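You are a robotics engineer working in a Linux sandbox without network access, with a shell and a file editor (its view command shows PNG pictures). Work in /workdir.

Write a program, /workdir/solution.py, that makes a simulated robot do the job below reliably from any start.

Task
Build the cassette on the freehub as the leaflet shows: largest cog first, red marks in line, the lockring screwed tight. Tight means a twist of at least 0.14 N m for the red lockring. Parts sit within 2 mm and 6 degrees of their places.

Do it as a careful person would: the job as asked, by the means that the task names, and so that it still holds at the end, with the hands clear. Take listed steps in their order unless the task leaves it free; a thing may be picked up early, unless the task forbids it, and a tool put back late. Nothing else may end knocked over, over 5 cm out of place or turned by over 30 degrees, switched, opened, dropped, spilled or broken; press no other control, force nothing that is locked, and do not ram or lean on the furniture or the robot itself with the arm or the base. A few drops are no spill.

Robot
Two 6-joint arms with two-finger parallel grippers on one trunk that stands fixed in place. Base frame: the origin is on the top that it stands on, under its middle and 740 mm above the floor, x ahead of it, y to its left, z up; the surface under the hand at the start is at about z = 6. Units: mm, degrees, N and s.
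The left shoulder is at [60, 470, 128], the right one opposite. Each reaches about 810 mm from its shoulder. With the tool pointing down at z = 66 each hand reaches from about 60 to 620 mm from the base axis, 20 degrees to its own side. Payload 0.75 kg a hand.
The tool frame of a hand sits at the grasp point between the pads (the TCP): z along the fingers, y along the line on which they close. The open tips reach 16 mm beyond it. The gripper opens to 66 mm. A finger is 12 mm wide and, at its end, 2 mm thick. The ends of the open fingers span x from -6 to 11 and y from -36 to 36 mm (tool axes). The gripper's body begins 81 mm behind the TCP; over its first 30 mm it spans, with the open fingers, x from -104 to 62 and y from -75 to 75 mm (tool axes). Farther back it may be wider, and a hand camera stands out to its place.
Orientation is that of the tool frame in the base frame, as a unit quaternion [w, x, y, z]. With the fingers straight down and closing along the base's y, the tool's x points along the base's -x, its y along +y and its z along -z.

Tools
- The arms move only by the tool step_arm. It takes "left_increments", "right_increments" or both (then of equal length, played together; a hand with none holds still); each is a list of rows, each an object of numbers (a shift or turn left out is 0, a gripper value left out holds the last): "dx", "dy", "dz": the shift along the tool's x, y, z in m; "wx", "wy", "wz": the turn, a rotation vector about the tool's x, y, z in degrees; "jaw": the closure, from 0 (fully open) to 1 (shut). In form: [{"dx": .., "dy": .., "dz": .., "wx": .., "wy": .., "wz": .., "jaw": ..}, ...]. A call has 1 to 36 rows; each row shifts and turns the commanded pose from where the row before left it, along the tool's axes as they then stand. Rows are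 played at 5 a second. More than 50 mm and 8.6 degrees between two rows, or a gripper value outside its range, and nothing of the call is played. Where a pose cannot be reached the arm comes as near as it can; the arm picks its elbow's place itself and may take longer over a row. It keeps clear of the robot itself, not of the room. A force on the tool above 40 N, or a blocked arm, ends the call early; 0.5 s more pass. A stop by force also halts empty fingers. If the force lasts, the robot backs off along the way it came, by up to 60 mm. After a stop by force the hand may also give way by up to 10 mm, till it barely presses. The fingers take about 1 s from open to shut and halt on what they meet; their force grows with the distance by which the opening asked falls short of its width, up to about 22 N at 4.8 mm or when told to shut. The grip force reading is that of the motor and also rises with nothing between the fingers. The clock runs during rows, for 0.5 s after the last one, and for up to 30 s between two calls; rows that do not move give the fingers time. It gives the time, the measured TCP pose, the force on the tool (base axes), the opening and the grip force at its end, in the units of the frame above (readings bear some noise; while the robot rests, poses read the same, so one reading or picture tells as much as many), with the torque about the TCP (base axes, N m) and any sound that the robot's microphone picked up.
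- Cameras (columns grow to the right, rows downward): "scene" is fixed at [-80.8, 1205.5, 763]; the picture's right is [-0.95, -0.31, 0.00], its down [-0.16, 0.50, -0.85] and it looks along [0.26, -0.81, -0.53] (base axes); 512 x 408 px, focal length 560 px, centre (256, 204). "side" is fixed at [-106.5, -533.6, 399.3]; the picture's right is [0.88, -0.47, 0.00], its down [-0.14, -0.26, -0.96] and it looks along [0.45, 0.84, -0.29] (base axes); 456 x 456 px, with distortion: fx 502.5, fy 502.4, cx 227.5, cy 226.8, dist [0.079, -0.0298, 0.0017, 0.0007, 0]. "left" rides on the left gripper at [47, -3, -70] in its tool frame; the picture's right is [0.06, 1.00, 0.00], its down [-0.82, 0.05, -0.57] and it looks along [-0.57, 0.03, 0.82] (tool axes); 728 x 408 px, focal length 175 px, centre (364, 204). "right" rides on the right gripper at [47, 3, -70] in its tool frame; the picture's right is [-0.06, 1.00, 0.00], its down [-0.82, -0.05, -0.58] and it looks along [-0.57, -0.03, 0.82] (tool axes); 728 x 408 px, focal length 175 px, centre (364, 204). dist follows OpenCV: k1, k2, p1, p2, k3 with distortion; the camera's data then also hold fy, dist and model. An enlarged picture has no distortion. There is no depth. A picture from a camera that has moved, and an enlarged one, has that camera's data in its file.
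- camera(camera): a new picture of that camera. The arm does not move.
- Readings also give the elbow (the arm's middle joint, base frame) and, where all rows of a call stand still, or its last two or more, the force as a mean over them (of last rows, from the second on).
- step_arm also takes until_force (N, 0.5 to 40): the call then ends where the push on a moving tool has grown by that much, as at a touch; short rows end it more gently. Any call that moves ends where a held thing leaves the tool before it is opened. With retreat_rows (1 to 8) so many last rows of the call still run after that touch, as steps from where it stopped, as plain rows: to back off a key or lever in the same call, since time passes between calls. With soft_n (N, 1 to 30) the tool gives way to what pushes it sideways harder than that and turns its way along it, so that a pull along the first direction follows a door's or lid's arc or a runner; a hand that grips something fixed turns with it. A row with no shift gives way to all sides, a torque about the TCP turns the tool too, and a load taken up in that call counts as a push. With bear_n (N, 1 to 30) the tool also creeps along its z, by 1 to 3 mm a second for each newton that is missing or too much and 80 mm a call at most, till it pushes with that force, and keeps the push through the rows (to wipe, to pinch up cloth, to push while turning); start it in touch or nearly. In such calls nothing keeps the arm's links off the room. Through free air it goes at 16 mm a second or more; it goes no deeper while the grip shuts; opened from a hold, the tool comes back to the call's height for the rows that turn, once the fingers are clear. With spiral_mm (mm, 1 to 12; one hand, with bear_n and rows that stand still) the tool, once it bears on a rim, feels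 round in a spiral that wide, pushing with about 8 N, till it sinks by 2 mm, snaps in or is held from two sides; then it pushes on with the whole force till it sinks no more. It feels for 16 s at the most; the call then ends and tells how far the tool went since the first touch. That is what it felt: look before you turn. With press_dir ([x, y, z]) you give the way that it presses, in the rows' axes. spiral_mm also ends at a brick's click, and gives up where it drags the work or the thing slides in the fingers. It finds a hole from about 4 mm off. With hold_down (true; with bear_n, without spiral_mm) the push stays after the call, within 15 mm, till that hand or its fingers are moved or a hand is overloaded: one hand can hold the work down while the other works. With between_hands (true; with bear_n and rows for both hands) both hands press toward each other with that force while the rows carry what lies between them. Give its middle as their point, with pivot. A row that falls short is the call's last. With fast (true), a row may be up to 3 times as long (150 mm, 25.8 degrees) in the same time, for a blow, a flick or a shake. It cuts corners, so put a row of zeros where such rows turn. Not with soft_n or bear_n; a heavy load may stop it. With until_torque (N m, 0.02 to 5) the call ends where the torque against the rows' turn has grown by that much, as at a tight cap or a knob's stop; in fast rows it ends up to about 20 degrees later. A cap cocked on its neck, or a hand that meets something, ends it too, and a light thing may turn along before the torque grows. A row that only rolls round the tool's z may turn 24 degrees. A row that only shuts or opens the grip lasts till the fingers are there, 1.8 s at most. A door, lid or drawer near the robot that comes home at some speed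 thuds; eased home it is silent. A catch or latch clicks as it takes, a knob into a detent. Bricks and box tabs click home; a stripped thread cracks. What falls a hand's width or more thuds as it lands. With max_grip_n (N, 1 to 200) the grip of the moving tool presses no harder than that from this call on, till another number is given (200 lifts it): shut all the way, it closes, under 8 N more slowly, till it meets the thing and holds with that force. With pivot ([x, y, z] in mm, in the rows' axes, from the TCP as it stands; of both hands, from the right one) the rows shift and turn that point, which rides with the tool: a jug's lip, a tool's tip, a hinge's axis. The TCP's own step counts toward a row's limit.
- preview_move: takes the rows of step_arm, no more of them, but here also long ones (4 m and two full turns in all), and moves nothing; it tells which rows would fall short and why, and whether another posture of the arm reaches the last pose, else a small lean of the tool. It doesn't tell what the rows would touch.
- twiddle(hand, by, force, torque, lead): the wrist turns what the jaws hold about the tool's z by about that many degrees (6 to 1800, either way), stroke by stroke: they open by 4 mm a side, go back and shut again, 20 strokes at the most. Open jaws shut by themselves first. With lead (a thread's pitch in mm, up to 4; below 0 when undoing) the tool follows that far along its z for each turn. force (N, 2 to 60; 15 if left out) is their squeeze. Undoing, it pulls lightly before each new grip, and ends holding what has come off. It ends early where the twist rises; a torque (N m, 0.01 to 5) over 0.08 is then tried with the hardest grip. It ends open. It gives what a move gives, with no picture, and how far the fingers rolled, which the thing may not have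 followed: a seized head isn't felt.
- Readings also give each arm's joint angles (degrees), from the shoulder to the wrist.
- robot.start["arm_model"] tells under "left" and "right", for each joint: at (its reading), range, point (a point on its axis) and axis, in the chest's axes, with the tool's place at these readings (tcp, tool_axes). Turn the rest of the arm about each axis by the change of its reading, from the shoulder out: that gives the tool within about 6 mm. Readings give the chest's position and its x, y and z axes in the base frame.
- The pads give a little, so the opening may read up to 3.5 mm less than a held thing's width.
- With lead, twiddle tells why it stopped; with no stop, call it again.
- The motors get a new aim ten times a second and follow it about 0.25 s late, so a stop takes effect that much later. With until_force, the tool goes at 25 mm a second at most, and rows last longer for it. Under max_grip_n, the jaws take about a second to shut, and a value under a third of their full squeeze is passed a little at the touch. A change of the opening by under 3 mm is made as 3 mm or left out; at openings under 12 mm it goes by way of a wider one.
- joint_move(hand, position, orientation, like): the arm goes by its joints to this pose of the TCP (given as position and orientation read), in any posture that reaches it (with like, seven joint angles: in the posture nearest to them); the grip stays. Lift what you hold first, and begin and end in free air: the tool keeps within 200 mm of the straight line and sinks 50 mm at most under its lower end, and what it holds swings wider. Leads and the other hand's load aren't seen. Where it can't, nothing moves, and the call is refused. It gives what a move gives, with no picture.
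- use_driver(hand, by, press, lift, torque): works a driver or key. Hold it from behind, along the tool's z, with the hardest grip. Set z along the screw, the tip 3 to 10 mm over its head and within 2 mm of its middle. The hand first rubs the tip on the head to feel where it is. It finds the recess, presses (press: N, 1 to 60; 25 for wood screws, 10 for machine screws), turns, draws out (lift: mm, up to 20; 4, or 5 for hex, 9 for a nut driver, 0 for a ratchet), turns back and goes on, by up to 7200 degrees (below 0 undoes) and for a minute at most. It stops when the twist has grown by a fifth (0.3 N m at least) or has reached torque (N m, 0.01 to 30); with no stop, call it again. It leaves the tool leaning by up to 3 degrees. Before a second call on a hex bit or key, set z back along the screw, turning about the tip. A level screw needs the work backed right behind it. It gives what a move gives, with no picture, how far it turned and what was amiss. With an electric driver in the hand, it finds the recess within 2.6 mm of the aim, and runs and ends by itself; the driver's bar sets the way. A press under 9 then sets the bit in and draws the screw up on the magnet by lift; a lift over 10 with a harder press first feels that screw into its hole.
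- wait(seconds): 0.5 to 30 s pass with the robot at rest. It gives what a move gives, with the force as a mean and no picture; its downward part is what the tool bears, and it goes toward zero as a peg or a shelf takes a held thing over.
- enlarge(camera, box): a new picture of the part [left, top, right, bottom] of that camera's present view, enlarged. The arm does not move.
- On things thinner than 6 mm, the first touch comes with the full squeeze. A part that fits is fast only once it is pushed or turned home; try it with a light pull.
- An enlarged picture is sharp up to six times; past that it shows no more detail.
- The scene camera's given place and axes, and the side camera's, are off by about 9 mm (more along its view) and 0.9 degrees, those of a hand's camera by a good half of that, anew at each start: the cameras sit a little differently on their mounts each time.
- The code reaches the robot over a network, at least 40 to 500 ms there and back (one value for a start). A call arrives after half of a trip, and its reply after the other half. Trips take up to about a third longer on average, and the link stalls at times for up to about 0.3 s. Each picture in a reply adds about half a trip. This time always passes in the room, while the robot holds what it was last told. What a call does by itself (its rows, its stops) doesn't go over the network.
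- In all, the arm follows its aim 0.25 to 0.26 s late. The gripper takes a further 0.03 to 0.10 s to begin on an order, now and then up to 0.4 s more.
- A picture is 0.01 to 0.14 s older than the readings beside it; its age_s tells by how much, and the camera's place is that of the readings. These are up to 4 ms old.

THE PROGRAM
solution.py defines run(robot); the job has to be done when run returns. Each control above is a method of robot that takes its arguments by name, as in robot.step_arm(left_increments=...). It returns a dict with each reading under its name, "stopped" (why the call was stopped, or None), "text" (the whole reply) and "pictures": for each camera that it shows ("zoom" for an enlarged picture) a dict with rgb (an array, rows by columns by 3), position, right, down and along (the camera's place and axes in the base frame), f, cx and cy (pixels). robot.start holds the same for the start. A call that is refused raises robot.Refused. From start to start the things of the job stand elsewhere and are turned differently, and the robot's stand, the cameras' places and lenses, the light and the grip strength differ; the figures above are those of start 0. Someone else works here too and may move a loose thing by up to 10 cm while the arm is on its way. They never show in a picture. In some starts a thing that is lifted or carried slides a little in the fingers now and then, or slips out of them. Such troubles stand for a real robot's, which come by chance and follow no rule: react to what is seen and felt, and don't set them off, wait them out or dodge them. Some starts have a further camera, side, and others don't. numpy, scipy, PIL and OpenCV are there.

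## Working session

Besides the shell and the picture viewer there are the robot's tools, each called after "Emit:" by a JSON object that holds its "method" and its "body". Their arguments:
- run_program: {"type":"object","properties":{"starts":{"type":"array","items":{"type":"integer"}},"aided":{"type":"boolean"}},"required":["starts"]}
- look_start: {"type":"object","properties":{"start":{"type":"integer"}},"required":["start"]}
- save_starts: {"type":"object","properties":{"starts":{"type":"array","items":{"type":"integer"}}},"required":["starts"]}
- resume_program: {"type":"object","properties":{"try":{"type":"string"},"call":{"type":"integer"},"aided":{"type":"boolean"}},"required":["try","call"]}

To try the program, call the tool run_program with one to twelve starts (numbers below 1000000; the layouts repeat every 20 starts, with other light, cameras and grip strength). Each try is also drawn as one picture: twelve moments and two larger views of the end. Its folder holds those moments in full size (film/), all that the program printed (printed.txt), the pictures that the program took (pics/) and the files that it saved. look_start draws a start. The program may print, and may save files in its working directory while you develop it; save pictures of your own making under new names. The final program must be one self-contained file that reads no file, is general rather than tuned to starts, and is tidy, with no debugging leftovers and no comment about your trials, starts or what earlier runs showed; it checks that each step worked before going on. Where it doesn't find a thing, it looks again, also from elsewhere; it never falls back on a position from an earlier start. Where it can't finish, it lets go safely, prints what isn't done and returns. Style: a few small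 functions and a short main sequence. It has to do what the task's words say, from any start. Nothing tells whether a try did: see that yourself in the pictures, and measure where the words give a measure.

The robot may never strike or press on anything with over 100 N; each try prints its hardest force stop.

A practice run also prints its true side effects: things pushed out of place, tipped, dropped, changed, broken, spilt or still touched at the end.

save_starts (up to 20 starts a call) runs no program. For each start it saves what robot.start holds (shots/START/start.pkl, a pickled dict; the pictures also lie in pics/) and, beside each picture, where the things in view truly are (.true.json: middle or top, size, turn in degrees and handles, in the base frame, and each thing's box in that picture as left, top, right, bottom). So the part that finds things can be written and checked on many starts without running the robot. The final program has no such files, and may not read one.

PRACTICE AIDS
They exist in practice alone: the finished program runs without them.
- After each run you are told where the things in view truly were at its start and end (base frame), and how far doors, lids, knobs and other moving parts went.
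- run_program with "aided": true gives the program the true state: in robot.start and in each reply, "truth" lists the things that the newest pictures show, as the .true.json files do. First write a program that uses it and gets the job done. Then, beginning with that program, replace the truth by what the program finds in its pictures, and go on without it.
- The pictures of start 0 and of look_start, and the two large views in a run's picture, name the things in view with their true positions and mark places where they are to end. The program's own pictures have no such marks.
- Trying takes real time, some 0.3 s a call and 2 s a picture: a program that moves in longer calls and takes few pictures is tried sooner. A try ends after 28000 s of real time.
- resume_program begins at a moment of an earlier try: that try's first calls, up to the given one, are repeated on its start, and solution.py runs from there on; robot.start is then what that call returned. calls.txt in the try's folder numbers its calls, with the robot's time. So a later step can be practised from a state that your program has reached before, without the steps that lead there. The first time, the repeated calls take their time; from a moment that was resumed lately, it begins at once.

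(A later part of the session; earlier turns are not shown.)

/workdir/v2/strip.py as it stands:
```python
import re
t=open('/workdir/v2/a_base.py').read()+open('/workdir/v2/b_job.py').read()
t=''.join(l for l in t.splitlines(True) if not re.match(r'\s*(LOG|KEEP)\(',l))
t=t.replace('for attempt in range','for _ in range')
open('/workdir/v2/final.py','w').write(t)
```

```bash
cd /workdir; python v2/sm.py 061 q; grep -E "LOCK|stroke|STOP" runs/061_start*/log.txt | cut -c1-220
```

```text
== 061_start80
go✓ 
19 c68 | z6.3 m0.11k2 s0.99#15
sp✓ 
18 c181 | z5.7 m0.18k3 s0.81#28
sp✓ 
17 c310 | z6.6 m0.15k3 s0.12#41 H(0,-0,-9,t9)0.88 PRESS s0.78#43
sp✓ 
16 c489 | z5.8 m0.21k2 s0.05#56 H(-2,-0,2,t18)0.79 PRESS s0.73#58
sp✓ 15✓ sp✓ 14✓ sp✓ 
13 c930 z7.0 m0.17k2 s0.11#94 H(0,0,-1,t12)0.8 PRESS s0.67#96
sp✓ 12✓ sp✓ 
11 c1141 z7.0 m0.17k4 s0.31#120 H(0,0,0,t5)0.7 PRESS s0.23#122 H(0,-1,2,t3)0.65 PRESS s0.87#124

lo c1295 scan0.96#138 z8.1 SETDOWN z7.7 m0.17k2 TQ TQ

DONE 2916.0 1506

== 061_start81
go✓ 
19 c71 | z5.7 m0.13k3 s1.0#15
sp✓ 
18 c186 | z7.1 m0.23k2 s0.82#28
sp✓ 
17 c304 | z6.0/t3 m0.19k4 s0.11#41 H(-0,-1,-1,t13)0.89 PRESS s0.11#43 H(-1,-1,1,t4)0.85 PRESS s0.82#45
sp✓ 
16 c492 | z6.3 m0.08k2 s0.75#58
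sp✓ 
15 c646 z4.9/t25 m0.15k6 s0.32#70 H(-6,1,-2,t37)0.84 SPREAD s0.09#72 H(-4,-0,-0,t21)0.9 PRESS s0.07#74 H(0,-2,1,t5)0.86 PRESS s0.17#76 H(0,-0,-8,t9)0.83 PRESS s0.76#78
sp✓ 14✓ sp✓ 13✓ sp✓ 12✓ 
sp c1135 z4.0/t28 m0.23k2 s0.07#120 H(-2,-4,-1,t11)0.92 SPREAD PRESS s0.42#122

11 c1231 near0.6#124 z8.8/t3 m0.19k2 s0.78#128

lo c1284 scan0.46#142 scan0.9#143 z5.2/t37 SETDOWN z8.2 m0.34k4 TQ TQ

DONE 3035.2 1523

== 061_start82
go✓ 
19 c77 | z6.1 m0.15k1 s1.0#15
sp✓ 
18 c173 | z5.9 m0.17k1 s0.09#28 H(0,-0,-1,t12)0.89 PRESS s0.82#30
sp✓ 
17 c304 | z5.8 m0.00k4 s0.75#43
sp✓ 
16 c425 | z5.8 m0.09k2 s0.84#56
sp✓ 15✓ sp✓ 14✓ sp✓ 13✓ sp✓ 12✓ sp✓ 11✓ 
lo c1009 scan0.97#137 z6.2/t30 SETDOWN z7.6 m0.35k2 TQ

DONE 2040.6 1198

== 061_start83
go✓ 
19 c63 | DROP NOGRIP | z1.7 m0.25k2 s0.99#17
sp✓ 
18 c194 | z6.7 m0.18k2 s0.82#30
sp✓ 
17 c293 | z5.6 m0.17k2 s0.82#43
sp✓ 
16 c393 | z6.1 DROP s0.11#54 H(-11,2,-11,t14)0.3 | scan0.97#56 z1.6 m0.16k3 s0.8#62
sp✓ 15✓ sp✓ 14✓ sp✓ 13✓ sp✓ 12✓ sp✓ 11✓ 
lo c933 scan1.07#130 z8.7 SETDOWN z8.0 m0.25k5 TQ

DONE 1925.5 1129

== 061_start84
go✓ 
19 c78 | z6.0 m0.06k3 s0.07#15 H(-0,-0,-1,t12)0.86 PRESS s0.99#17
sp✓ 
18 c212 | z3.9 m0.25k3 s0.81#30
sp✓ 
17 c371 | z6.9 m0.08k2 s0.12#43 H(-0,-0,-1,t12)0.88 PRESS s0.77#45
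sp✓ 
16 c488 | z6.0 m0.11k3 s0.78#58
sp✓ 15✓ sp✓ 14✓ sp✓ 13✓ sp✓ 
12 c986 z6.2 m0.20k4 s0.26#106 H(1,0,-2,t12)0.66 PRESS s0.69#108
sp✓ 
11 c1139 near0.61#116 z5.0 m0.18k2 s0.83#120

lo c1179 scan1.02#138 z6.8 m0.21k4 TQ

DONE 2494.1 1350

== 061_start85
go✓ 
19 c86 | z6.6 m0.11k2 s0.98#15
sp✓ 
18 c225 | z5.6 m0.18k2 s0.17#28 H(-0,0,-5,t9)0.88 PRESS s0.81#30
sp✓ 
17 c375 | z6.4 m0.21k2 s0.1#43 H(0,-0,-7,t10)0.84 PRESS s0.82#45
sp✓ 
16 c515 | z6.6 m0.10k2 s0.74#58
sp✓ 15✓ sp✓ 14✓ sp✓ 13✓ sp✓ 12✓ sp✓ 
11 c1113 near0.64#114 z6.1 m0.05k3 s0.86#118

lo c1169 scan1.06#130 z7.5/t5 SETDOWN z8.3 m0.37k2 TQ TQ

DONE 2228.1 1365

== 061_start86
go✓ 
19 c56 | z7.2 m0.12k2 s0.99#15
sp✓ 
18 c190 | z6.7 m0.04k2 s0.77#28
sp✓ 
17 c326 | z5.2 m0.15k4 s0.84#41
sp✓ 
16 c519 | z6.5 m0.09k3 s0.75#54
sp✓ 15✓ sp✓ 14✓ sp✓ 13✓ sp✓ 12✓ sp✓ 11✓ 
lo c1082 scan1.06#136 z6.9/t33 SETDOWN z8.5 m0.34k2 TQ

DONE 2654.7 1266

== 061_start87
go✓ 
19 c53 | z6.2 m0.11k2 s0.99#15
sp✓ 
18 c161 | z5.6 m0.16k2 s0.13#28 H(-0,-0,-5,t10)0.92 PRESS s0.86#30
sp✓ 
17 c283 | z6.8 m0.13k2 s0.82#43
sp✓ 
16 c393 | z6.8 m0.12k3 s0.81#56
sp✓ 15✓ sp✓ 14✓ sp✓ 13✓ sp✓ 
12 c925 z6.7 m0.06k2 s0.31#104 H(-0,-0,-1,t12)0.72 PRESS s0.68#106
sp✓ 11✓ 
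lo c1098 scan1.01#140 z8.4/t30 SETDOWN z7.5 m0.14k2 TQ

DONE 2363.5 1302

== 061_start88
go✓ 
19 c52 | z6.6 m0.11k3 s0.99#15
sp✓ 
18 c138 | z5.3 m0.06k2 s0.12#28 H(0,0,-1,t13)0.88 PRESS s0.84#30
sp✓ 
17 c253 | z6.1 m0.07k2 s0.74#43
sp✓ 
16 c352 | z6.1 m0.11k2 s0.8#56
sp✓ 
15 c448 STOP:d): the force on the too NOGRIP | z5.9/t33 m0.20k4 s0.13#70 H(-5,-2,-11,t13)0.27 SPREAD s0.2#72 H(-4,-0,-15,t10)0.25 SPREAD s0.18#74 H(-3,1,-17,t2)0.27 | scan1.0#76 STOP:d): the force on the too z2.1 SETDOWN | z1.4 m0.17k2 s0.7#87
sp✓ 14✓ sp✓ 
13 c857 z7.6/t9 m0.16k5 s0.16#111 H(-1,0,-1,t12)0.74 PRESS s0.7#113
sp✓ 12✓ sp✓ 11✓ 
lo c1103 scan0.53#155 scan0.92#156 z7.1/t19 SETDOWN z8.0 m0.25k3 TQ

DONE 2660.5 1277

== 061_start89
go✓ 
19 c45 | z5.9 m0.02k3 s1.0#15
sp✓ 
18 c136 | z5.6 m0.22k4 s0.11#28 H(-0,0,-4,t9)0.88 PRESS s0.84#30

sp c265 z6.0 m0.04k3 s0.0#36 H(2,0,-31,t1)0.48 SPREAD STOP:d): the force on the too STOP:d): the force on the too STOP:d): the force on the too PRESS STOP:d): the force on the too STOP:d): the force on the too STOP:d): the force on the too s0.31#38

17 c353 | z5.8 m0.04k2 s0.81#45
sp✓ 
16 c464 | z6.9 m0.18k1 s0.83#58
sp✓ 15✓ sp✓ 14✓ sp✓ 13✓ sp✓ 12✓ sp✓ 11✓ 
lo c938 scan1.01#129 z4.2/t30 m0.34k2 TQ

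DONE 1957.3 1082

runs/061_start80/log.txt:  LOCK [ 2.26  0.37  6.02  0.36 -0.75 -0.03] 0.9 #147
runs/061_start80/log.txt: stroke [310.11 219.9   79.75   0.29   0.24   2.88] 0.97 38.0 False 275 [ 0.09 -0.04  0.09  0.04  0.04  0.02  0.08] [ 1.  -0.9  9.9] [] #148
runs/061_start80/log.txt: stroke [310.27 220.09  79.07   0.57   0.35   2.88] 0.95 37.8 False 276 [0.08 0.03 0.11 0.04 0.05 0.06 0.02] [-2.9  2.9  8.4] [] #149
runs/061_start80/log.txt: stroke [310.3  219.97  78.45   0.39   0.2    2.88] 0.96 38.0 False 276 [0.05 0.07 0.01 0.08 0.1  0.01 0.06] [ 2.4 -4.1  4.9] [] #150
runs/061_start80/log.txt:   STOP left stopped in row 4 (left hand): the torque grew by the amount asked; the commanded pose is now the measured one [308.5, 219.6, 89.0] 
runs/061_start80/log.txt: stroke [310.29 219.96  77.17   0.75   0.34   2.88] 0.95 37.8 True 261 [ 0.08 -0.01 -0.    0.05  0.01  0.07 -0.16] [0.1 0.7 0.5] ['stopped in row 4 (left hand): the torque grew by the amount aske
runs/061_start80/log.txt:   STOP left stopped in row 3 (left hand): the torque grew by the amount asked; the commanded pose is now the measured one [310.2, 222.0, 90.2] 
runs/061_start80/log.txt: stroke [310.45 220.13  76.95   0.51   0.36   2.88] 0.96 37.8 True 2 [-0.01 -0.    0.05  0.01  0.07 -0.16 -0.17] [-0.1 -1.1  1.2] ['stopped in row 3 (left hand): the torque grew by the amount ask
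runs/061_start80/log.txt:  LOCK [ 1.15 -0.12  3.48  0.3  -0.2   0.01] 0.95 #153
runs/061_start81/log.txt:  LOCK [ 1.67 -0.27  7.41  0.05 -0.18 -0.  ] 0.9 #152
runs/061_start81/log.txt: stroke [307.57 169.96  81.32  -0.7    0.27   0.82] 0.97 37.8 False 276 [0.11 0.03 0.   0.08 0.05 0.04 0.07] [-0.9 -1.1  0. ] [] #153
runs/061_start81/log.txt: stroke [307.98 169.97  80.49  -0.32   0.28   0.82] 0.9 37.8 False 276 [ 0.03 -0.01  0.01 -0.01  0.01 -0.01 -0.01] [-4.3  3.1 -3.2] [] #154
runs/061_start81/log.txt: stroke [307.58 170.03  80.02  -0.37   0.2    0.82] 0.86 37.5 False 276 [-0.02 -0.02  0.    0.01  0.07  0.1   0.1 ] [-0.4  0.4  9.8] [] #155
runs/061_start81/log.txt:   STOP left stopped in row 5 (left hand): the torque grew by the amount asked; the commanded pose is now the measured one [306.4, 170.0, 90.7] 
runs/061_start81/log.txt: stroke [307.8  170.2   79.17  -0.5    0.24   0.82] 0.85 37.5 True 270 [ 0.09  0.09  0.02  0.07  0.04  0.04 -0.23] [ 2.  -0.9  0.2] ['stopped in row 5 (left hand): the torque grew by the amount a
runs/061_start81/log.txt:   STOP left stopped in row 3 (left hand): the torque grew by the amount asked; the commanded pose is now the measured one [307.8, 173.2, 90.3] 
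runs/061_start81/log.txt: stroke [307.76 170.36  78.24  -0.27   0.32   0.82] 0.91 37.5 True 2 [ 0.09  0.02  0.07  0.04  0.04 -0.23 -0.21] [1.6 0.6 0.8] ['stopped in row 3 (left hand): the torque grew by the amount asked;
runs/061_start81/log.txt:  LOCK [ 1.46 -0.07  3.7   0.1  -0.08 -0.  ] 0.97 #158
runs/061_start82/log.txt:  LOCK [ 1.37  0.    6.34  0.21  0.1  -0.  ] 0.92 #146
runs/061_start82/log.txt: stroke [307.01 214.54  80.37  -0.64   0.35  -0.4 ] 0.93 37.4 False 276 [ 0.1   0.1   0.06 -0.03  0.1  -0.    0.03] [-1.9  0.6  9.5] [] #147
runs/061_start82/log.txt: stroke [307.19 214.17  79.56  -0.44   0.53  -0.4 ] 0.98 37.8 False 276 [ 0.03  0.01 -0.03  0.1   0.05  0.07 -0.  ] [ 1.4 -3.4  4.2] [] #148
runs/061_start82/log.txt: stroke [307.32 214.58  78.71  -0.41   0.36  -0.4 ] 0.96 38.0 False 276 [ 0.12  0.12  0.07 -0.    0.11  0.01  0.03] [-2.9  0.8  8. ] [] #149
runs/061_start82/log.txt: stroke [307.17 214.52  78.18  -0.34   0.28  -0.4 ] 1.0 37.6 True 274 [ 0.04  0.01  0.01 -0.01  0.07 -0.03  0.27] [ 0.4 -1.9  8.1] [] #150
runs/061_start82/log.txt:   STOP left stopped in row 3 (left hand): the torque grew by the amount asked; the commanded pose is now the measured one [306.9, 216.0, 90.6] 
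runs/061_start82/log.txt: stroke [307.18 214.59  77.32  -0.42   0.2   -0.4 ] 0.95 37.8 True 3 [ 0.01  0.01 -0.01  0.07 -0.03  0.27 -0.16] [0.4 0.3 1. ] ['stopped in row 3 (left hand): the torque grew by the amount asked;
runs/061_start82/log.txt:  LOCK [ 1.32  0.08  3.46  0.16  0.07 -0.  ] 0.94 #152
runs/061_start83/log.txt:   STOP left stopped in row 6 (left hand): the held thing left the tool; the commanded pose is now the measured one [227.8, 261.3, 41.6] 
runs/061_start83/log.txt:   STOP left stopped in row 6 (left hand): the held thing left the tool; the commanded pose is now the measured one [384.4, 204.3, 71.2] 
runs/061_start83/log.txt:  LOCK [ 0.62  0.25  7.83  0.11 -0.52 -0.  ] 1.01 #139
runs/061_start83/log.txt: stroke [305.88 158.48  79.25  -0.29  -0.3    0.11] 0.99 37.4 False 275 [ 0.12  0.01 -0.    0.04  0.09  0.07  0.08] [ 0.7 -0.9  7.5] [] #140
runs/061_start83/log.txt: stroke [305.52 158.65  78.36   0.18  -0.09   0.11] 0.92 37.4 False 276 [0.07 0.07 0.1  0.1  0.01 0.09 0.01] [ 4.3 -6.5  9.9] [] #141
runs/061_start83/log.txt: stroke [305.68 158.61  77.8    0.08  -0.29   0.11] 0.93 37.4 False 275 [0.04 0.12 0.04 0.01 0.   0.08 0.09] [-0.7 -2.6  8. ] [] #142
runs/061_start83/log.txt: stroke [306.02 158.59  76.94  -0.1   -0.22   0.11] 0.87 37.4 True 274 [ 0.07 -0.02 -0.02  0.11  0.15  0.11  0.32] [-5.9  5.7  0.3] [] #143
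runs/061_start83/log.txt:   STOP left stopped in row 6 (left hand): the torque grew by the amount asked; the commanded pose is now the measured one [306.4, 161.1, 89.2] 
runs/061_start83/log.txt: stroke [305.84 158.52  76.15  -0.17  -0.36   0.11] 0.98 37.4 True 10 [-0.02 -0.02  0.11  0.15  0.11  0.32 -0.02] [-0.5  0.4 -0.1] ['stopped in row 6 (left hand): the torque grew by the amount as
runs/061_start83/log.txt:  LOCK [ 1.36  0.16  4.04 -0.03  0.   -0.  ] 0.96 #145
runs/061_start84/log.txt:  LOCK [ 1.21 -0.24  6.49  0.   -0.15 -0.  ] 0.94 #144
runs/061_start84/log.txt: stroke [308.05 214.54  79.69  -0.48   0.02  -1.35] 0.97 37.7 False 275 [ 0.07  0.12 -0.03 -0.02  0.11  0.06  0.1 ] [-4.4  4.3  8.9] [] #145
runs/061_start84/log.txt: stroke [308.48 215.17  79.07  -0.29  -0.39  -1.35] 0.93 37.9 False 275 [0.06 0.11 0.05 0.12 0.11 0.13 0.12] [-4.3  2.7  2. ] [] #146
runs/061_start84/log.txt: stroke [308.12 214.82  78.23  -0.41  -0.37  -1.35] 0.92 37.9 False 276 [ 0.04  0.03  0.13 -0.03  0.02  0.05  0.07] [-2.3 -0.1 10.7] [] #147
runs/061_start84/log.txt: stroke [308.34 215.01  77.43  -0.31  -0.27  -1.35] 0.91 37.4 True 274 [ 0.01 -0.01  0.09  0.1   0.01  0.02  0.35] [-0.3 -2.1  3.9] [] #148
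runs/061_start84/log.txt:   STOP left stopped in row 5 (left hand): the torque grew by the amount asked; the commanded pose is now the measured one [308.6, 217.3, 88.9] 
runs/061_start84/log.txt: stroke [308.07 215.23  76.73  -0.18  -0.21  -1.35] 0.94 37.2 True 7 [-0.01  0.09  0.1   0.01  0.02  0.35 -0.06] [ 3.7 -4.3  2.6] ['stopped in row 5 (left hand): the torque grew by the amount ask
runs/061_start84/log.txt:  LOCK [ 1.48  0.21  3.47 -0.08  0.01 -0.01] 0.96 #150
runs/061_start85/log.txt:  LOCK [ 1.15 -0.    6.99 -0.04 -0.05  0.02] 0.95 #139
runs/061_start85/log.txt: stroke [313.07 217.91  77.35  -0.23   0.25  -1.86] 0.95 37.7 False 276 [0.12 0.03 0.06 0.12 0.11 0.1  0.13] [-0.6 -2.3 11.9] [] #140
runs/061_start85/log.txt: stroke [313.03 218.12  77.08  -0.07   0.47  -1.86] 0.93 37.2 False 276 [0.07 0.07 0.05 0.13 0.09 0.09 0.02] [-0.5 -1.3  3.2] [] #141
runs/061_start85/log.txt: stroke [312.94 218.03  76.     0.06   0.38  -1.86] 0.91 37.4 False 276 [0.   0.08 0.04 0.13 0.06 0.06 0.08] [-0.4 -1.5  3.2] [] #142
runs/061_start85/log.txt:   STOP left stopped in row 4 (left hand): the torque grew by the amount asked; the commanded pose is now the measured one [312.0, 218.0, 86.8] 
runs/061_start85/log.txt: stroke [312.93 217.9   75.11  -0.08   0.42  -1.86] 0.88 37.2 True 256 [-0.    0.08  0.    0.1   0.14  0.14 -0.15] [ 3.  -2.   0.7] ['stopped in row 4 (left hand): the torque grew by the amount a
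runs/061_start85/log.txt:   STOP left stopped in row 5 (left hand): the torque grew by the amount asked; the commanded pose is now the measured one [313.4, 218.3, 86.5] 
runs/061_start85/log.txt: stroke [312.96 217.99  74.66  -0.42   0.43  -1.86] 0.93 37.4 True 8 [ 0.08  0.    0.1   0.14  0.14 -0.15 -0.06] [0.4 1.5 0.7] ['stopped in row 5 (left hand): the torque grew by the amount asked;
runs/061_start85/log.txt:  LOCK [ 1.    0.17  3.71 -0.09  0.   -0.  ] 0.97 #145
runs/061_start86/log.txt:  LOCK [ 0.4  -0.24  7.34  0.07 -0.18 -0.  ] 1.04 #145
runs/061_start86/log.txt: stroke [308.41 217.63  80.41  -0.52  -0.09   2.55] 0.92 37.5 False 276 [0.07 0.06 0.08 0.02 0.1  0.04 0.08] [-2.6  3.3  0.9] [] #146
runs/061_start86/log.txt: stroke [308.1  217.89  79.97  -0.48   0.03   2.55] 0.93 37.5 False 276 [ 0.07  0.02 -0.01 -0.    0.06  0.08  0.08] [ 0.9 -1.6  9.3] [] #147
runs/061_start86/log.txt: stroke [308.26 217.83  79.48  -0.39   0.05   2.55] 0.9 37.0 False 275 [ 0.06  0.07  0.03  0.05  0.07  0.07 -0.03] [-8.3  6.2  4.7] [] #148
runs/061_start86/log.txt: stroke [308.16 217.81  78.49  -0.5   -0.04   2.55] 0.89 37.5 False 276 [0.06 0.04 0.01 0.04 0.   0.05 0.09] [ 0.3 -2.   7. ] [] #149
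runs/061_start86/log.txt: stroke [308.38 217.49  77.93  -0.72  -0.03   2.55] 0.83 37.2 True 106 [0.04 0.   0.05 0.09 0.09 0.07 0.32] [-4.2  4.8 -2.5] [] #150
runs/061_start86/log.txt:   STOP left stopped in row 3 (left hand): the torque grew by the amount asked; the commanded pose is now the measured one [308.0, 221.6, 89.8] 
runs/061_start86/log.txt: stroke [308.01 217.97  77.41  -0.61   0.05   2.55] 0.89 37.2 True 3 [ 0.    0.05  0.09  0.09  0.07  0.32 -0.01] [ 0.3 -0.1  1.1] ['stopped in row 3 (left hand): the torque grew by the amount ask
runs/061_start86/log.txt:  LOCK [ 1.18 -0.14  3.44  0.04  0.05 -0.  ] 1.02 #152
runs/061_start87/log.txt:  LOCK [ 0.61  0.02  7.49  0.24 -0.19 -0.01] 1.03 #149
runs/061_start87/log.txt: stroke [309.46 210.73  77.59   0.4    0.76   1.07] 0.95 37.3 False 276 [-0.03  0.08  0.01  0.13  0.08  0.06  0.04] [-6.4  3.7  2.1] [] #150
runs/061_start87/log.txt: stroke [309.17 210.98  76.65   0.76   0.69   1.07] 0.96 37.8 False 275 [ 0.14  0.05  0.05 -0.02  0.07  0.09  0.16] [-2.  -1.4 10.4] [] #151
runs/061_start87/log.txt: stroke [309.19 210.97  75.94   0.85   0.52   1.07] 0.93 37.6 False 276 [ 0.03  0.09  0.01  0.06 -0.01  0.17  0.1 ] [-3.8  1.4 11.7] [] #152
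runs/061_start87/log.txt: stroke [309.16 210.85  75.57   0.05   0.36   1.07] 0.9 37.1 True 274 [0.08 0.05 0.06 0.05 0.16 0.1  0.35] [-1.7 -1.4  1.6] [] #153
runs/061_start87/log.txt:   STOP left stopped in row 4 (left hand): the torque grew by the amount asked; the commanded pose is now the measured one [309.4, 212.5, 87.3] 
runs/061_start87/log.txt: stroke [309.31 210.49  74.77   0.09   0.29   1.07] 0.91 37.1 True 5 [ 0.05  0.06  0.05  0.16  0.1   0.35 -0.13] [ 4.3 -3.4  4.2] ['stopped in row 4 (left hand): the torque grew by the amount ask
runs/061_start87/log.txt:  LOCK [ 0.97  0.04  4.17  0.11  0.21 -0.  ] 0.93 #155
runs/061_start88/log.txt:   STOP left stopped in row 5 (left hand): the force on the tool passed its limit at 52 N (the readings are from after the stop); the commanded pose is now the measured one [408.0, 43.7, 35.9] 
runs/061_start88/log.txt:   STOP left stopped in row 2 (left hand): the force on the tool passed its limit at 40 N (the readings are from after the stop); the commanded pose is now the measured one [207.2, 300.7, 22.1] 
runs/061_start88/log.txt:  LOCK [ 1.43 -0.21  6.7   0.24 -0.27 -0.  ] 0.94 #165
runs/061_start88/log.txt: stroke [262.54 214.7   79.34  -0.06  -0.15  -3.49] 0.98 37.6 False 275 [0.04 0.05 0.02 0.05 0.04 0.05 0.13] [-0.2 -1.1  4.3] ['stops so far: 2, the hardest at 52 N'] #166
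runs/061_start88/log.txt: stroke [262.8  215.12  78.52   0.44   0.01  -3.49] 0.99 37.0 False 275 [-0.    0.01  0.08  0.03  0.01  0.09  0.12] [-2.2  1.3  3.7] ['stops so far: 2, the hardest at 52 N'] #167
runs/061_start88/log.txt: stroke [262.91 215.24  77.46   0.36  -0.04  -3.49] 0.98 38.0 False 276 [0.02 0.07 0.06 0.05 0.06 0.1  0.07] [-3.1 -0.4 12.2] ['stops so far: 2, the hardest at 52 N'] #168
runs/061_start88/log.txt: stroke [262.75 215.01  76.94   0.55   0.06  -3.49] 0.99 37.2 True 274 [ 0.03 -0.01  0.06  0.02  0.03  0.13  0.25] [-1.7 -3.1  2.9] ['stops so far: 2, the hardest at 52 N'] #169
runs/061_start88/log.txt:   STOP left stopped in row 4 (left hand): the torque grew by the amount asked; the commanded pose is now the measured one [263.2, 216.5, 89.0] 
runs/061_start88/log.txt: stroke [262.92 214.94  76.11   0.19  -0.02  -3.49] 1.0 37.3 True 6 [-0.01  0.06  0.02  0.03  0.13  0.25  0.01] [ 4. -5.  2.] ['stops so far: 2, the hardest at 52 N', 'stopped in row 4 (left hand
runs/061_start88/log.txt:  LOCK [ 1.55  0.    3.54  0.06 -0.29  0.01] 0.9 #171
runs/061_start89/log.txt:   STOP left stopped in row 2 (left hand): the force on the tool passed its limit at 45 N (the readings are from after the stop); the commanded pose is now the measured one [305.8, 207.1, 89.2] 
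runs/061_start89/log.txt:   STOP left stopped in row 3 (left hand): the force on the tool passed its limit at 44 N (the readings are from after the stop); the commanded pose is now the measured one [308.3, 206.8, 90.5] 
runs/061_start89/log.txt:   STOP left stopped in row 2 (left hand): the force on the tool passed its limit at 56 N (the readings are from after the stop); the commanded pose is now the measured one [309.0, 206.9, 90.2] 
runs/061_start89/log.txt:   STOP left stopped in row 3 (left hand): the force on the tool passed its limit at 59 N (the readings are from after the stop); the commanded pose is now the measured one [309.5, 206.8, 90.1] 
runs/061_start89/log.txt:   STOP left stopped in row 3 (left hand): the force on the tool passed its limit at 58 N (the readings are from after the stop); the commanded pose is now the measured one [311.4, 206.9, 90.1] 
runs/061_start89/log.txt:   STOP left stopped in row 3 (left hand): the force on the tool passed its limit at 56 N (the readings are from after the stop); the commanded pose is now the measured one [312.3, 207.2, 90.3] 
runs/061_start89/log.txt:  LOCK [1.28 0.22 5.93 0.03 0.   0.  ] 0.97 #135
runs/061_start89/log.txt: stroke [306.16 210.24  79.65  -0.37   0.21   1.8 ] 0.93 38.1 False 275 [-0.01  0.04  0.   -0.02  0.04  0.03  0.12] [-1.7  0.3  3.5] ['stops so far: 6, the hardest at 59 N'] #136
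runs/061_start89/log.txt: stroke [305.86 210.31  78.75  -0.2   -0.02   1.81] 0.91 37.8 False 276 [ 0.01  0.04  0.02  0.04 -0.02  0.01  0.05] [-0.8 -1.6  6.2] ['stops so far: 6, the hardest at 59 N'] #137
runs/061_start89/log.txt: stroke [306.02 210.36  78.13  -0.13   0.12   1.8 ] 0.92 37.8 False 276 [ 0.02  0.03  0.12  0.   -0.01 -0.    0.11] [-4.5  2.5 -0.2] ['stops so far: 6, the hardest at 59 N'] #138
runs/061_start89/log.txt: stroke [306.   210.37  77.31  -0.41   0.02   1.81] 0.88 37.6 True 274 [-0.03  0.07  0.11  0.01  0.12  0.17  0.25] [-3.4  1.5  0.9] ['stops so far: 6, the hardest at 59 N'] #139
runs/061_start89/log.txt:   STOP left stopped in row 3 (left hand): the torque grew by the amount asked; the commanded pose is now the measured one [305.9, 213.2, 88.9] 
runs/061_start89/log.txt: stroke [306.07 210.36  76.49  -0.36   0.09   1.8 ] 0.92 37.8 True 4 [ 0.07  0.11  0.01  0.12  0.17  0.25 -0.14] [ 5.5 -3.1  4.2] ['stops so far: 6, the hardest at 59 N', 'stopped in row 3 (left 
runs/061_start89/log.txt:  LOCK [ 1.24  0.12  2.97  0.24  0.13 -0.02] 0.97 #141
```

```bash
cd /workdir; python v2/strip.py; wc -l v2/final.py; sed -n 1,420p v2/final.py
```

```text
1041 v2/final.py
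"""Build the cassette on the freehub: shim, cogs and spacers in turn, then the lockring."""
from collections import namedtuple

import cv2
import numpy as np
from numpy.linalg import inv, norm
from scipy.spatial.transform import Rotation

# The hand, in its own frame: the edges of a finger's end, and the middle between the two ends.
DOWN = np.diag([-1.0, 1.0, -1.0])
FINGER = np.array([[14.4, 12.6, -7.7], [9.39, 1.5, 17.3], [9.4, 0, 17.2], [-0.54, 0, 17.05], [-9.5, 2.5, -8.0]])
TIP = np.array([4.4, 0, 17.1])
# Degrees by which each joint's aim must lead it to bear the arm's weight and to overcome its friction,
# and how both grow with the joint's lever, in mm of the hand's height a degree.
PLAY = np.array([[-0.05, 0.62, -0.75, -0.05, -0.2, 0], [0.08, 0, 0.27, 0.15, 0.12, 0.05]])
LOAD = np.array([[0, -0.165, 0.21, 0, 0, 0], [0, 0.083, 0, 0, 0, 0]])
# Outward, sideways and upward: the pull in N under which the arm creeps, and its stiffness in N a mm.
CREEP, STIFFNESS = np.array([[6, 1.3, 2], [9, 6, 6]])
# A tooth's flank: its phase in degrees from the tip, and its height over the pitch circle.
TOOTH = ([0, 43, 49, 56, 64, 71, 79, 86, 94, 109, 131, 154, 180],
         [2, 2, 1.55, 0.91, 0.1, -0.59, -1.31, -1.82, -2.24, -2.79, -3.26, -3.54, -3.64])
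# Weights of red, green and blue that tell each kind of surface from what lies round it; steel may look darker too.
BRIGHT, STEEL, RED, BLUE, GOLD, DARK = np.array(
    [[.3, .3, .4, 0], [-.3, 0, 1.3, 1], [1, -.8, -.2, 0], [-.7, 0, .7, 0], [.4, .6, -1.2, 0], [-.8, -.2, 0, 0]])
# The freehub: height of its top rim, and from there the face of its foot and the seat of the first part.
TOP, FOOT, SEAT = 71.8, -67.6, -38.1
BORE = 16.3
ROUND = np.arange(0, 360, 10)


class Failure(Exception):
    """The job can't go on."""


# Poses are 4 x 4 matrices, in mm; angles are in degrees.

def turn(*vector):
    return Rotation.from_rotvec(np.ravel(vector), degrees=True).as_matrix()


def pose(p=(0, 0, 0), R=np.eye(3)):
    M = np.eye(4)
    M[:3, :3], M[:3, 3] = R, p
    return M


def spin(*vector):
    return pose(R=turn(*vector))


def apply(M, points):
    return np.asarray(points) @ M[:3, :3].T + M[:3, 3]


def offset(A, B):
    """The shift and the turn that take pose B to pose A."""
    return np.r_[A[:3, 3] - B[:3, 3], Rotation.from_matrix(A[:3, :3] @ B[:3, :3].T).as_rotvec(degrees=True)]


def moved(M, shift, rotation=(0, 0, 0)):
    return pose(M[:3, 3] + shift, turn(rotation) @ M[:3, :3])


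def aligned(W, M):
    """Pose W, turned about its own z into line with pose M."""
    return W @ spin(0, 0, bearing((inv(W) @ M)[:3, 0]))


def apart(A, B):
    """How far two poses are from each other, as seen from above."""
    return norm((A - B)[:2, 3])


def bearing(v):
    return np.degrees(np.arctan2(v[1], v[0]))


def tilt(M):
    return np.degrees(np.arccos(min(1, abs(M[2, 2]))))


def polar(r, a, z=0):
    return np.c_[r * np.cos(np.radians(a)), r * np.sin(np.radians(a)), z + 0 * np.asarray(a)]


# An outline tells, for an eye in the thing's frame, rows of [point, direction of the edge, colour on its left].

def curve(f, t, colour):
    return np.c_[f(t), f(t + 0.5) - f(t - 0.5), np.tile(colour, (len(t), 1))]


def arc(r, z, colour, middle=0, half=180, n=60):
    return curve(lambda a: polar(r, a, z), middle + half * (2 * np.arange(n) + 1 - n) / n, colour)


def path(corners, colour, counts):
    return np.vstack([curve(lambda t: a + np.outer((t + 1) / (n + 1), b - a), np.arange(n), colour)
                      for a, b, n in zip(corners, corners[1:], counts) if n])


def wall(r, height, colour, eye, bore=False):
    edge = arc(r, 0, colour, n=72)
    facing = ((eye - edge[:, :3])[:, :2] * edge[:, :2]).sum(1) > 0
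    edge[facing != bore, 2] = -height
    return edge


def hub_outline(eye):
    """The freehub's frame lies in the middle of its top rim; the red arrow on its foot is on its -x."""
    near, arrow = bearing(eye), np.array([[-31, 0], [-41.5, 5], [-41.5, -5], [-31, 0]])
    return np.vstack([arc(6.05, -6.75, -BRIGHT, n=40), arc(14.85, -6.65, BRIGHT, near + 180, 70, 30),
                      arc(14.96, -0.14, BRIGHT, near, 75, 30), arc(44.2, FOOT, BLUE, near, 120, 80),
                      path(np.c_[arrow, [FOOT + 1.8] * 4], RED, [10, 8, 10])])


def finger_outline(gap):
    right = FINGER + [0, gap / 2, 0]
    return np.vstack([path(right, DARK, [16, 0, 12, 16]), path(right[::-1] * [1, -1, 1], DARK, [16, 12, 0, 16])])


# A part's frame lies in the middle of its top face; a cog's red mark is on its -x.
# Clarity is the share of its outline that commonly shows.
# Each tint weighs red, green, blue and 1 to a sum that is above 0 on the part's face.

Part = namedtuple('Part', 'name radius height outline clarity teeth tints pegged rough',
                  defaults=[1, 0, [(0, 0, 0, 1)], None, 0.12])


def cog(teeth):
    pitch = 6.35 / np.sin(np.pi / teeth)
    phases = (360 * np.arange(teeth)[:, None] + [-20, 20, 60, 75, 115, 160, 200, 245, 285, 300]).ravel()
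    edge = curve(lambda t: polar(pitch + np.interp(abs((t + 180) % 360 - 180), *TOOTH), 180 + t / teeth), phases, STEEL)
    return Part(f'{teeth}-tooth cog', pitch + 1.5, 1.8, lambda eye: edge, 1, teeth)


def shim_outline(eye):
    return np.vstack([arc(21, 0, GOLD, n=72), arc(17.9, 0, -GOLD, bearing(eye), 100, 40)])


def spacer_outline(eye):
    return np.vstack([wall(21, 2.56, DARK, eye), wall(17.9, 2.56, -DARK, eye, bore=True)])


def pegged_outline(eye):
    return np.vstack([wall(21, 2.56, DARK, eye), arc(16, 0.44, -DARK, n=72)])


def lockring_outline(eye):
    near, shade = bearing(eye), np.array([.6, 0, 0, 1])
    return np.vstack([arc(19.4, -0.4, RED, near + 180, 115, 56), arc(19.4, -6, RED, near, 50, 16),
                      arc(19, 0, shade, near, 50, 16), arc(12.3, 0, shade * [-1, 1, 1, 1], n=36)])


SHIM = Part('gold shim', 21, 1.85, shim_outline, 0.7)
SPACER = Part('spacer', 21, 2.56, spacer_outline, 0.85, tints=[(1, 0, -1, 45), (-1, 0, 1.2, 22)], pegged=pegged_outline)
LOCKRING = Part('lockring', 19.4, 12, lockring_outline, 0.85, tints=[(1, -1.8, 0, -10)], rough=0.3)
HUB_FOOT = Part('freehub', 44.2, 4.2, lambda eye: arc(44.2, 0, BLUE))


def variants(yaws=(0,), tilts=(), heights=(0,)):
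    leans = [np.zeros(3)] + [t * axis for k, t in enumerate(tilts, 1) for axis in polar(1, np.arange(0, 360, 60 / k))]
    return [pose([0, 0, z], turn(lean) @ turn(0, 0, a)) for z in heights for lean in leans for a in yaws]


def tooth_turns(part):
    return np.arange(-2, 3) * 72 / part.teeth if part.teeth else (0,)


class Picture:
    """A hand camera's picture, with the pose from which it was taken."""

    def __init__(self, shot, lens):
        self.image = cv2.GaussianBlur(shot['rgb'].astype('f4'), (0, 0), 0.8)
        self.f, self.centre, self.lens = shot['f'], np.array([shot['cx'], shot['cy']]) - 0.5, lens

    def pixels(self, points):
        p = apply(inv(self.lens), points)
        return self.centre + self.f * p[..., :2] / np.maximum(p[..., 2:], 1)

    def sample(self, u, blur=0):
        image = cv2.GaussianBlur(self.image, (0, 0), blur) if blur > 0.5 else self.image
        return cv2.remap(image, *np.moveaxis(u.astype('f4'), -1, 0), cv2.INTER_LINEAR, borderValue=(np.nan,) * 3)

    def hide(self, *clouds):
        """Blank out what some points enclose; a second cloud leaves a hole."""
        hulls = [cv2.convexHull(np.int32(self.pixels(points))) for points in clouds]
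        cv2.fillPoly(self.image, hulls, (np.nan,) * 3)
        cv2.polylines(self.image, hulls, True, (np.nan,) * 3, 7)

    def search(self, outline, W, span, variants=(np.eye(4),), step=0.5):
        """The variants of pose W, each shifted in W's plane to where its outline meets most contrast; best first."""
        eye = apply(inv(W), self.lens[:3, 3])
        flat = lambda p: (p[..., :2] - eye[:2]) * eye[2] / (eye[2] - p[..., 2:]) / step
        edges = [outline(apply(inv(V), eye)) for V in variants]
        spots = [flat(apply(V, edge[:, :3])) - flat(np.zeros(3)) for V, edge in zip(variants, edges)]
        half, room = int(min(np.abs(spots).max(), 100 / step)) + 2, int(span / step)
        g = np.arange(-half - room, half + room + 1) * step
        grid = apply(W, np.stack(np.meshgrid(g, g, [0]), -1)[:, :, 0])
        top = self.sample(self.pixels(grid), 0.6 * step * self.f / norm(eye))
        slope = np.nan_to_num(np.gradient(top, axis=1) + 1j * np.gradient(top, axis=0))
        slope /= norm(slope, axis=2, keepdims=True) + 8
        slope = np.dstack([slope, (slope ** 2).sum(2)]).astype('c8')
        matches = []
        for V, edge, spot in zip(variants, edges, spots):
            along = flat(apply(V, edge[:, :3] + 0.01 * edge[:, 3:6])) - flat(np.zeros(3)) - spot
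            left = along @ [[1j], [-1]] * np.sign(eye[2]) / norm(along, axis=1, keepdims=True)
            kernel = np.zeros((2 * half + 1, 2 * half + 1, 4), 'c8')
            cells = np.int32(spot.T[::-1].clip(-half, half) + half + 0.5)
            np.add.at(kernel, tuple(cells), left ** [1, 1, 1, 2] * edge[:, 6:] / len(edge))
            score = sum(cv2.matchTemplate(f(slope), f(kernel), cv2.TM_CCORR) for f in (np.real, np.imag))
            shift = (np.array(cv2.minMaxLoc(score)[3]) - room) * step * (1 - V[2, 3] / eye[2])
            matches.append((score.max(), W @ moved(V, [*shift, 0])))
        return [M for _, M in sorted(matches, key=lambda match: -match[0])]

    def edges(self, edge, W, reach):
        """Where an outline is drawn, its normals, and how far along them the picture's own edges lie."""
        u = self.pixels(apply(W, edge[:, :3]))
        along = self.pixels(apply(W, edge[:, :3] + 0.01 * edge[:, 3:6])) - u
        n = along[:, ::-1] * [-1, 1] / (norm(along, axis=1, keepdims=True) + 1e-12)
        s = np.arange(-reach - 1, reach + 1.01, 0.5)
        v = self.sample(u[:, None] + s[:, None] * n[:, None])
        drop = v[:, :-2] - v[:, 2:]
        seen = np.isfinite(drop).all((1, 2))
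        d = np.nan_to_num((drop * edge[:, None, 6:9]).sum(-1))
        d = np.maximum(d, -d * edge[:, 9:])
        i, k = np.arange(len(d)), d[:, 1:-1].argmax(1) + 1
        a, b, c = d[i, k - 1], d[i, k], d[i, k + 1]
        at = s[k + 1] + np.clip(0.25 * (a - c) / np.minimum(a - 2 * b + c, -1e-6), -0.25, 0.25)
        return u, n, at, seen, seen & (b > 2.5), np.sign(np.nan_to_num(drop[i, k]).sum(1))

    def fit(self, outline, W, spread=(3, 3, 3, 3, 3, 3), reach=1.5, rough=0.12):
        """Refine a pose, and the glow of bright over dark, on the edges; also gives the share of them that fit."""
        scale, x = self.f / norm(W[:3, 3] - self.lens[:3, 3]), np.zeros(7)
        placed, stiff = lambda x: W @ pose(x[:3], turn(x[3:6])), np.diag(1 / np.r_[spread, 0.5] ** 2)
        for r in np.geomspace(max(reach * scale, 2), max(1.8 * rough * scale, 2), 6):
            edge = outline(apply(inv(placed(x)), self.lens[:3, 3]))
            u, n, at, seen, found, glow = self.edges(edge, placed(x), r)
            error = lambda x: (((self.pixels(apply(placed(x), edge[:, :3])) - u) * n).sum(1) - at + glow * x[6]) * found
            for _ in range(4):
                e = error(x)
                J = np.stack([(error(x + d) - e) / 1e-3 for d in np.eye(7) * 1e-3], 1)
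                weighed = J.T / (1 + (e / (0.2 * r)) ** 2) ** 2 / (0.4 * r) ** 2
                x = x - np.linalg.solve(weighed @ J + stiff, weighed @ e + stiff @ x)
        good = found & (abs(error(x)) < max(0.7, rough * scale))
        return placed(x), good.sum() / max(seen.sum(), 0.5 * len(edge))

    def locate(self, part, W, span, tilts=(), heights=(0,), step=0.5):
        """A part's pose within some span of pose W, and how well it fits: about 1 where it is plainly seen."""
        guesses, spread = variants(tooth_turns(part), tilts, heights), (3, 3, 6 * step, 4, 4, 3 if part.teeth else 0.1)
        outlines = [part.outline, part.pegged] if part.pegged and W[2, 3] < 35 else [part.outline]
        fits = [(*self.fit(outline, guess, spread, 3 * step, part.rough), outline) for outline in outlines
                for guess in self.search(outline, W, span, guesses, step)[:1 + len(guesses) // 15]]
        W, _, outline = max(fits, key=lambda found: found[1])
        W, share = self.fit(outline, W, spread, 3 * step, part.rough)
        colours = self.sample(self.pixels(apply(W, polar(part.radius - 1.7, ROUND)))[None])[0]
        face = np.min([colours @ tint[:3] + tint[3] for tint in part.tints], 0)
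        if (face < 0).sum() > (face > 0).sum():
            return W, 0
        return W @ spin(0, 0, part.teeth and self.mark(part, W) or 0), share / part.clarity

    def mark(self, part, W):
        """The turn that brings a cog's frame into line with its red mark; None if no mark shows."""
        turns = 360 * np.arange(part.teeth) / part.teeth
        points = np.stack([polar(r, 180 + turns) for r in (19, 20, 21)])
        redness = np.nan_to_num(self.sample(self.pixels(apply(W, points))) @ RED[:3]).mean(0)
        return turns[redness.argmax()] if redness.max() > 45 else None


def lens_pose(shot):
    axes = np.stack([shot['right'], shot['down'], shot['along']], 1)
    return pose(shot['position'], Rotation.from_matrix(axes).as_matrix())


class Hand:
    """One arm. `aim` is its commanded pose, `read` its measured one, and `tool` that with its lean put right."""

    def __init__(self, robot, side, reach=565):
        self.robot, self.side, self.model = robot, side, robot.start['arm_model'][side]
        self.shoulder = np.add(robot.start['chest position'], self.model['point'][1])
        self.note(robot.start)
        self.aim, self.lean, self.reach, self.back, self.shut = self.read, np.eye(3), reach, np.inf, False
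        self.camera, self.home = inv(self.read) @ lens_pose(robot.start['pictures'][side]), (self.read, self.joints)

    def note(self, reply):
        w, x, y, z = reply[self.side + '_orientation']
        self.read = pose(reply[self.side + '_position'], Rotation.from_quat([x, y, z, w]).as_matrix())
        self.gap, self.joints = reply[self.side + '_finger_gap'], reply[self.side + '_joint angles']
        self.force = np.array(reply[self.side + '_wrist_force'])
        self.twist = -self.read[:3, 2] @ reply[self.side + '_wrist_torque']
        return reply

    @property
    def tool(self):
        return pose(self.read[:3, 3], self.lean @ self.read[:3, :3])

    def level(self, W):
        """Correct the hand's lean by a thing that is known to stand level, and give that thing's pose anew."""
        before = self.tool
        self.lean = turn(np.degrees(np.cross(W[:3, 2], [0, 0, 1]))) @ self.lean
        return self.tool @ inv(before) @ W

    def within_reach(self, goal, axis=None):
        """Slant a pose, then draw it back, until the wrist is near enough to the shoulder and short of `back`."""
        for _ in range(150):
            wrist = goal[:3, 3] - 200 * self.lean.T @ goal[:3, 2]
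            clear = wrist[0] < self.back or tilt(goal) > 33
            if clear and norm(wrist - self.shoulder) < self.reach:
                break
            about = np.cross(wrist - self.shoulder if clear else [1, 0, 0], [0, 0, 1]) if axis is None else axis
            goal = moved(goal, 0, about / norm(about)) if tilt(goal) < 44 else moved(goal, [-1, 0, 0])
        return goal

    def command(self, goal):
        goal = self.within_reach(goal)
        return pose(goal[:3, 3], self.lean.T @ goal[:3, :3])

    def row(self, d):
        steps = np.r_[d[:3] @ self.aim[:3, :3] / 1000, d[3:] @ self.aim[:3, :3]]
        return dict(zip(('dx', 'dy', 'dz', 'wx', 'wy', 'wz'), steps.tolist()))

    def rows(self, aim, step=30):
        d = offset(aim, self.aim)
        n, rows = int(max(norm(d[:3]) / step, norm(d[3:]) / 8)) + 1, []
        for _ in range(n):
            rows.append(self.row(d / n))
            self.aim = moved(self.aim, d[:3] / n, d[3:] / n)
        return rows

    def reaches(self, goal):
        rows = [self.row(offset(self.command(goal), self.aim))]
        text = self.robot.preview_move(**{self.side + '_increments': rows})['text']
        return 'fall short' not in text

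    def play(self, rows, **options):
        """Play rows; False if the robot stopped them."""
        rows = rows + [{'dx': 0.0}]
        for i in range(0, len(rows), 36):
            if self.note(self.robot.step_arm(**{self.side + '_increments': rows[i:i + 36]}, **options))['stopped']:
                self.aim = self.read
                return False
        lag = offset(self.aim, self.read)
        if norm(lag[:3]) > 45 or norm(lag[3:]) > 9:
            self.swing(self.read)
            return False
        return True

    def swing(self, aim, like=None):
        """Go to a pose by the joints. That also sets the aim anew, which the robot drops where it can't reach it."""
        x, y, z, w = Rotation.from_matrix(aim[:3, :3]).as_quat().tolist()
        try:
            reply = self.robot.joint_move(hand=self.side, position=aim[:3, 3].tolist(), orientation=[w, x, y, z],
                                          like=like or self.joints)
            self.aim = self.read if self.note(reply)['stopped'] else aim
        except self.robot.Refused:
            self.aim = self.read

    def renew_aim(self):
        """Set the aim anew if the arm, in free air, rests farther from it than weight and friction account for."""
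        J = self.jacobian()
        sag, friction = PLAY + LOAD * abs(J[2])
        if (abs(np.linalg.solve(J, offset(self.aim, self.read)) - sag) - friction).max() > 2.2:
            self.swing(self.aim)

    def go(self, *goals, step=30):
        return self.play([row for goal in goals for row in self.rows(self.command(goal), step)])

    def travel(self, goal):
        """Go to a pose over the top of everything on the bench."""
        raised = lambda M: moved(M, [0, 0, max(0, 135 - M[2, 3])])
        for step in (30, 15, 10):
            if self.go(raised(self.tool), raised(goal), goal, step=step):
                return self.renew_aim()
            inward = (self.shoulder - self.read[:3, 3]) * [1, 1, 0]
            self.swing(moved(self.read, 20 * inward / norm(inward) + [0, 0, 40]))
            if step < 30 and self.read[2, 3] > 160:
                self.swing(*self.home)
        raise Failure(f'the way of the {self.side} hand is blocked')

    def push(self, shift, step=30, **options):
        return self.play(self.rows(moved(self.aim, shift), step), **options)

    def lift(self, height, step=30):
        """Raise the hand by that much, however far it trails its aim."""
        goal = self.read[2, 3] + height
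        return all(self.push([0, 0, goal - self.read[2, 3]], step) for _ in range(4) if goal - self.read[2, 3] > 4)

    def roll(self, angle, step, **options):
        """Turn the wrist clockwise, as seen from above."""
        n, self.aim = int(abs(angle) / step) + 1, self.aim @ spin(0, 0, angle)
        return self.play([{'wz': float(angle / n)}] * n, **options)

    def jacobian(self):
        """How the tool shifts and turns for one degree of each joint."""
        M, axes = np.eye(4), []
        for rest, now, point, axis in zip(self.model['at'], self.joints, self.model['point'], self.model['axis']):
            if any(axis):
                axes.append((M[:3, :3] @ axis, apply(M, point)))
                M = M @ pose(point, turn(np.multiply(axis, now - rest))) @ inv(pose(point))
        return np.array([np.r_[np.radians(np.cross(u, apply(M, self.model['tcp']) - p)), u] for u, p in axes]).T

    def settle(self, goal, held, within=1.2, height=1.5, tries=4):
        """Bring a frame on the hand near a pose in spite of the joints' friction, pulling each joint just enough."""
        for k in range(tries):
            miss, J = offset(goal, self.tool @ held), self.jacobian()
            if max(norm(miss[:2]) / within, abs(miss[2]) / height, norm(miss[3:]) / 1.2) < max(1, k / 4):
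                return True
            need = np.linalg.solve(J, offset(goal @ inv(held), self.tool))
            pull = np.linalg.solve(J, offset(self.aim, self.read))
            sag, friction = PLAY + LOAD * abs(J[2])
            harder = np.sign(need) * (pull - sag) + np.maximum(0.7 * abs(need), 0.06)
            enough = np.sign(need) * np.clip(harder, abs(need) + friction, abs(need) + 2.5 * friction + 0.7)
            lead = J @ (sag + np.where(abs(need) < 0.06, 0.7 * (pull - sag), enough))
            if not self.play(self.rows(moved(self.read, lead[:3], lead[3:]))) or self.force[2] > 20:
                self.play(self.rows(self.read))
                break
        return False

    def bear(self, goal, held, force):
        """Lower it along the upright through a pose until the hand rests on something with about that force."""
        for _ in range(12):
```

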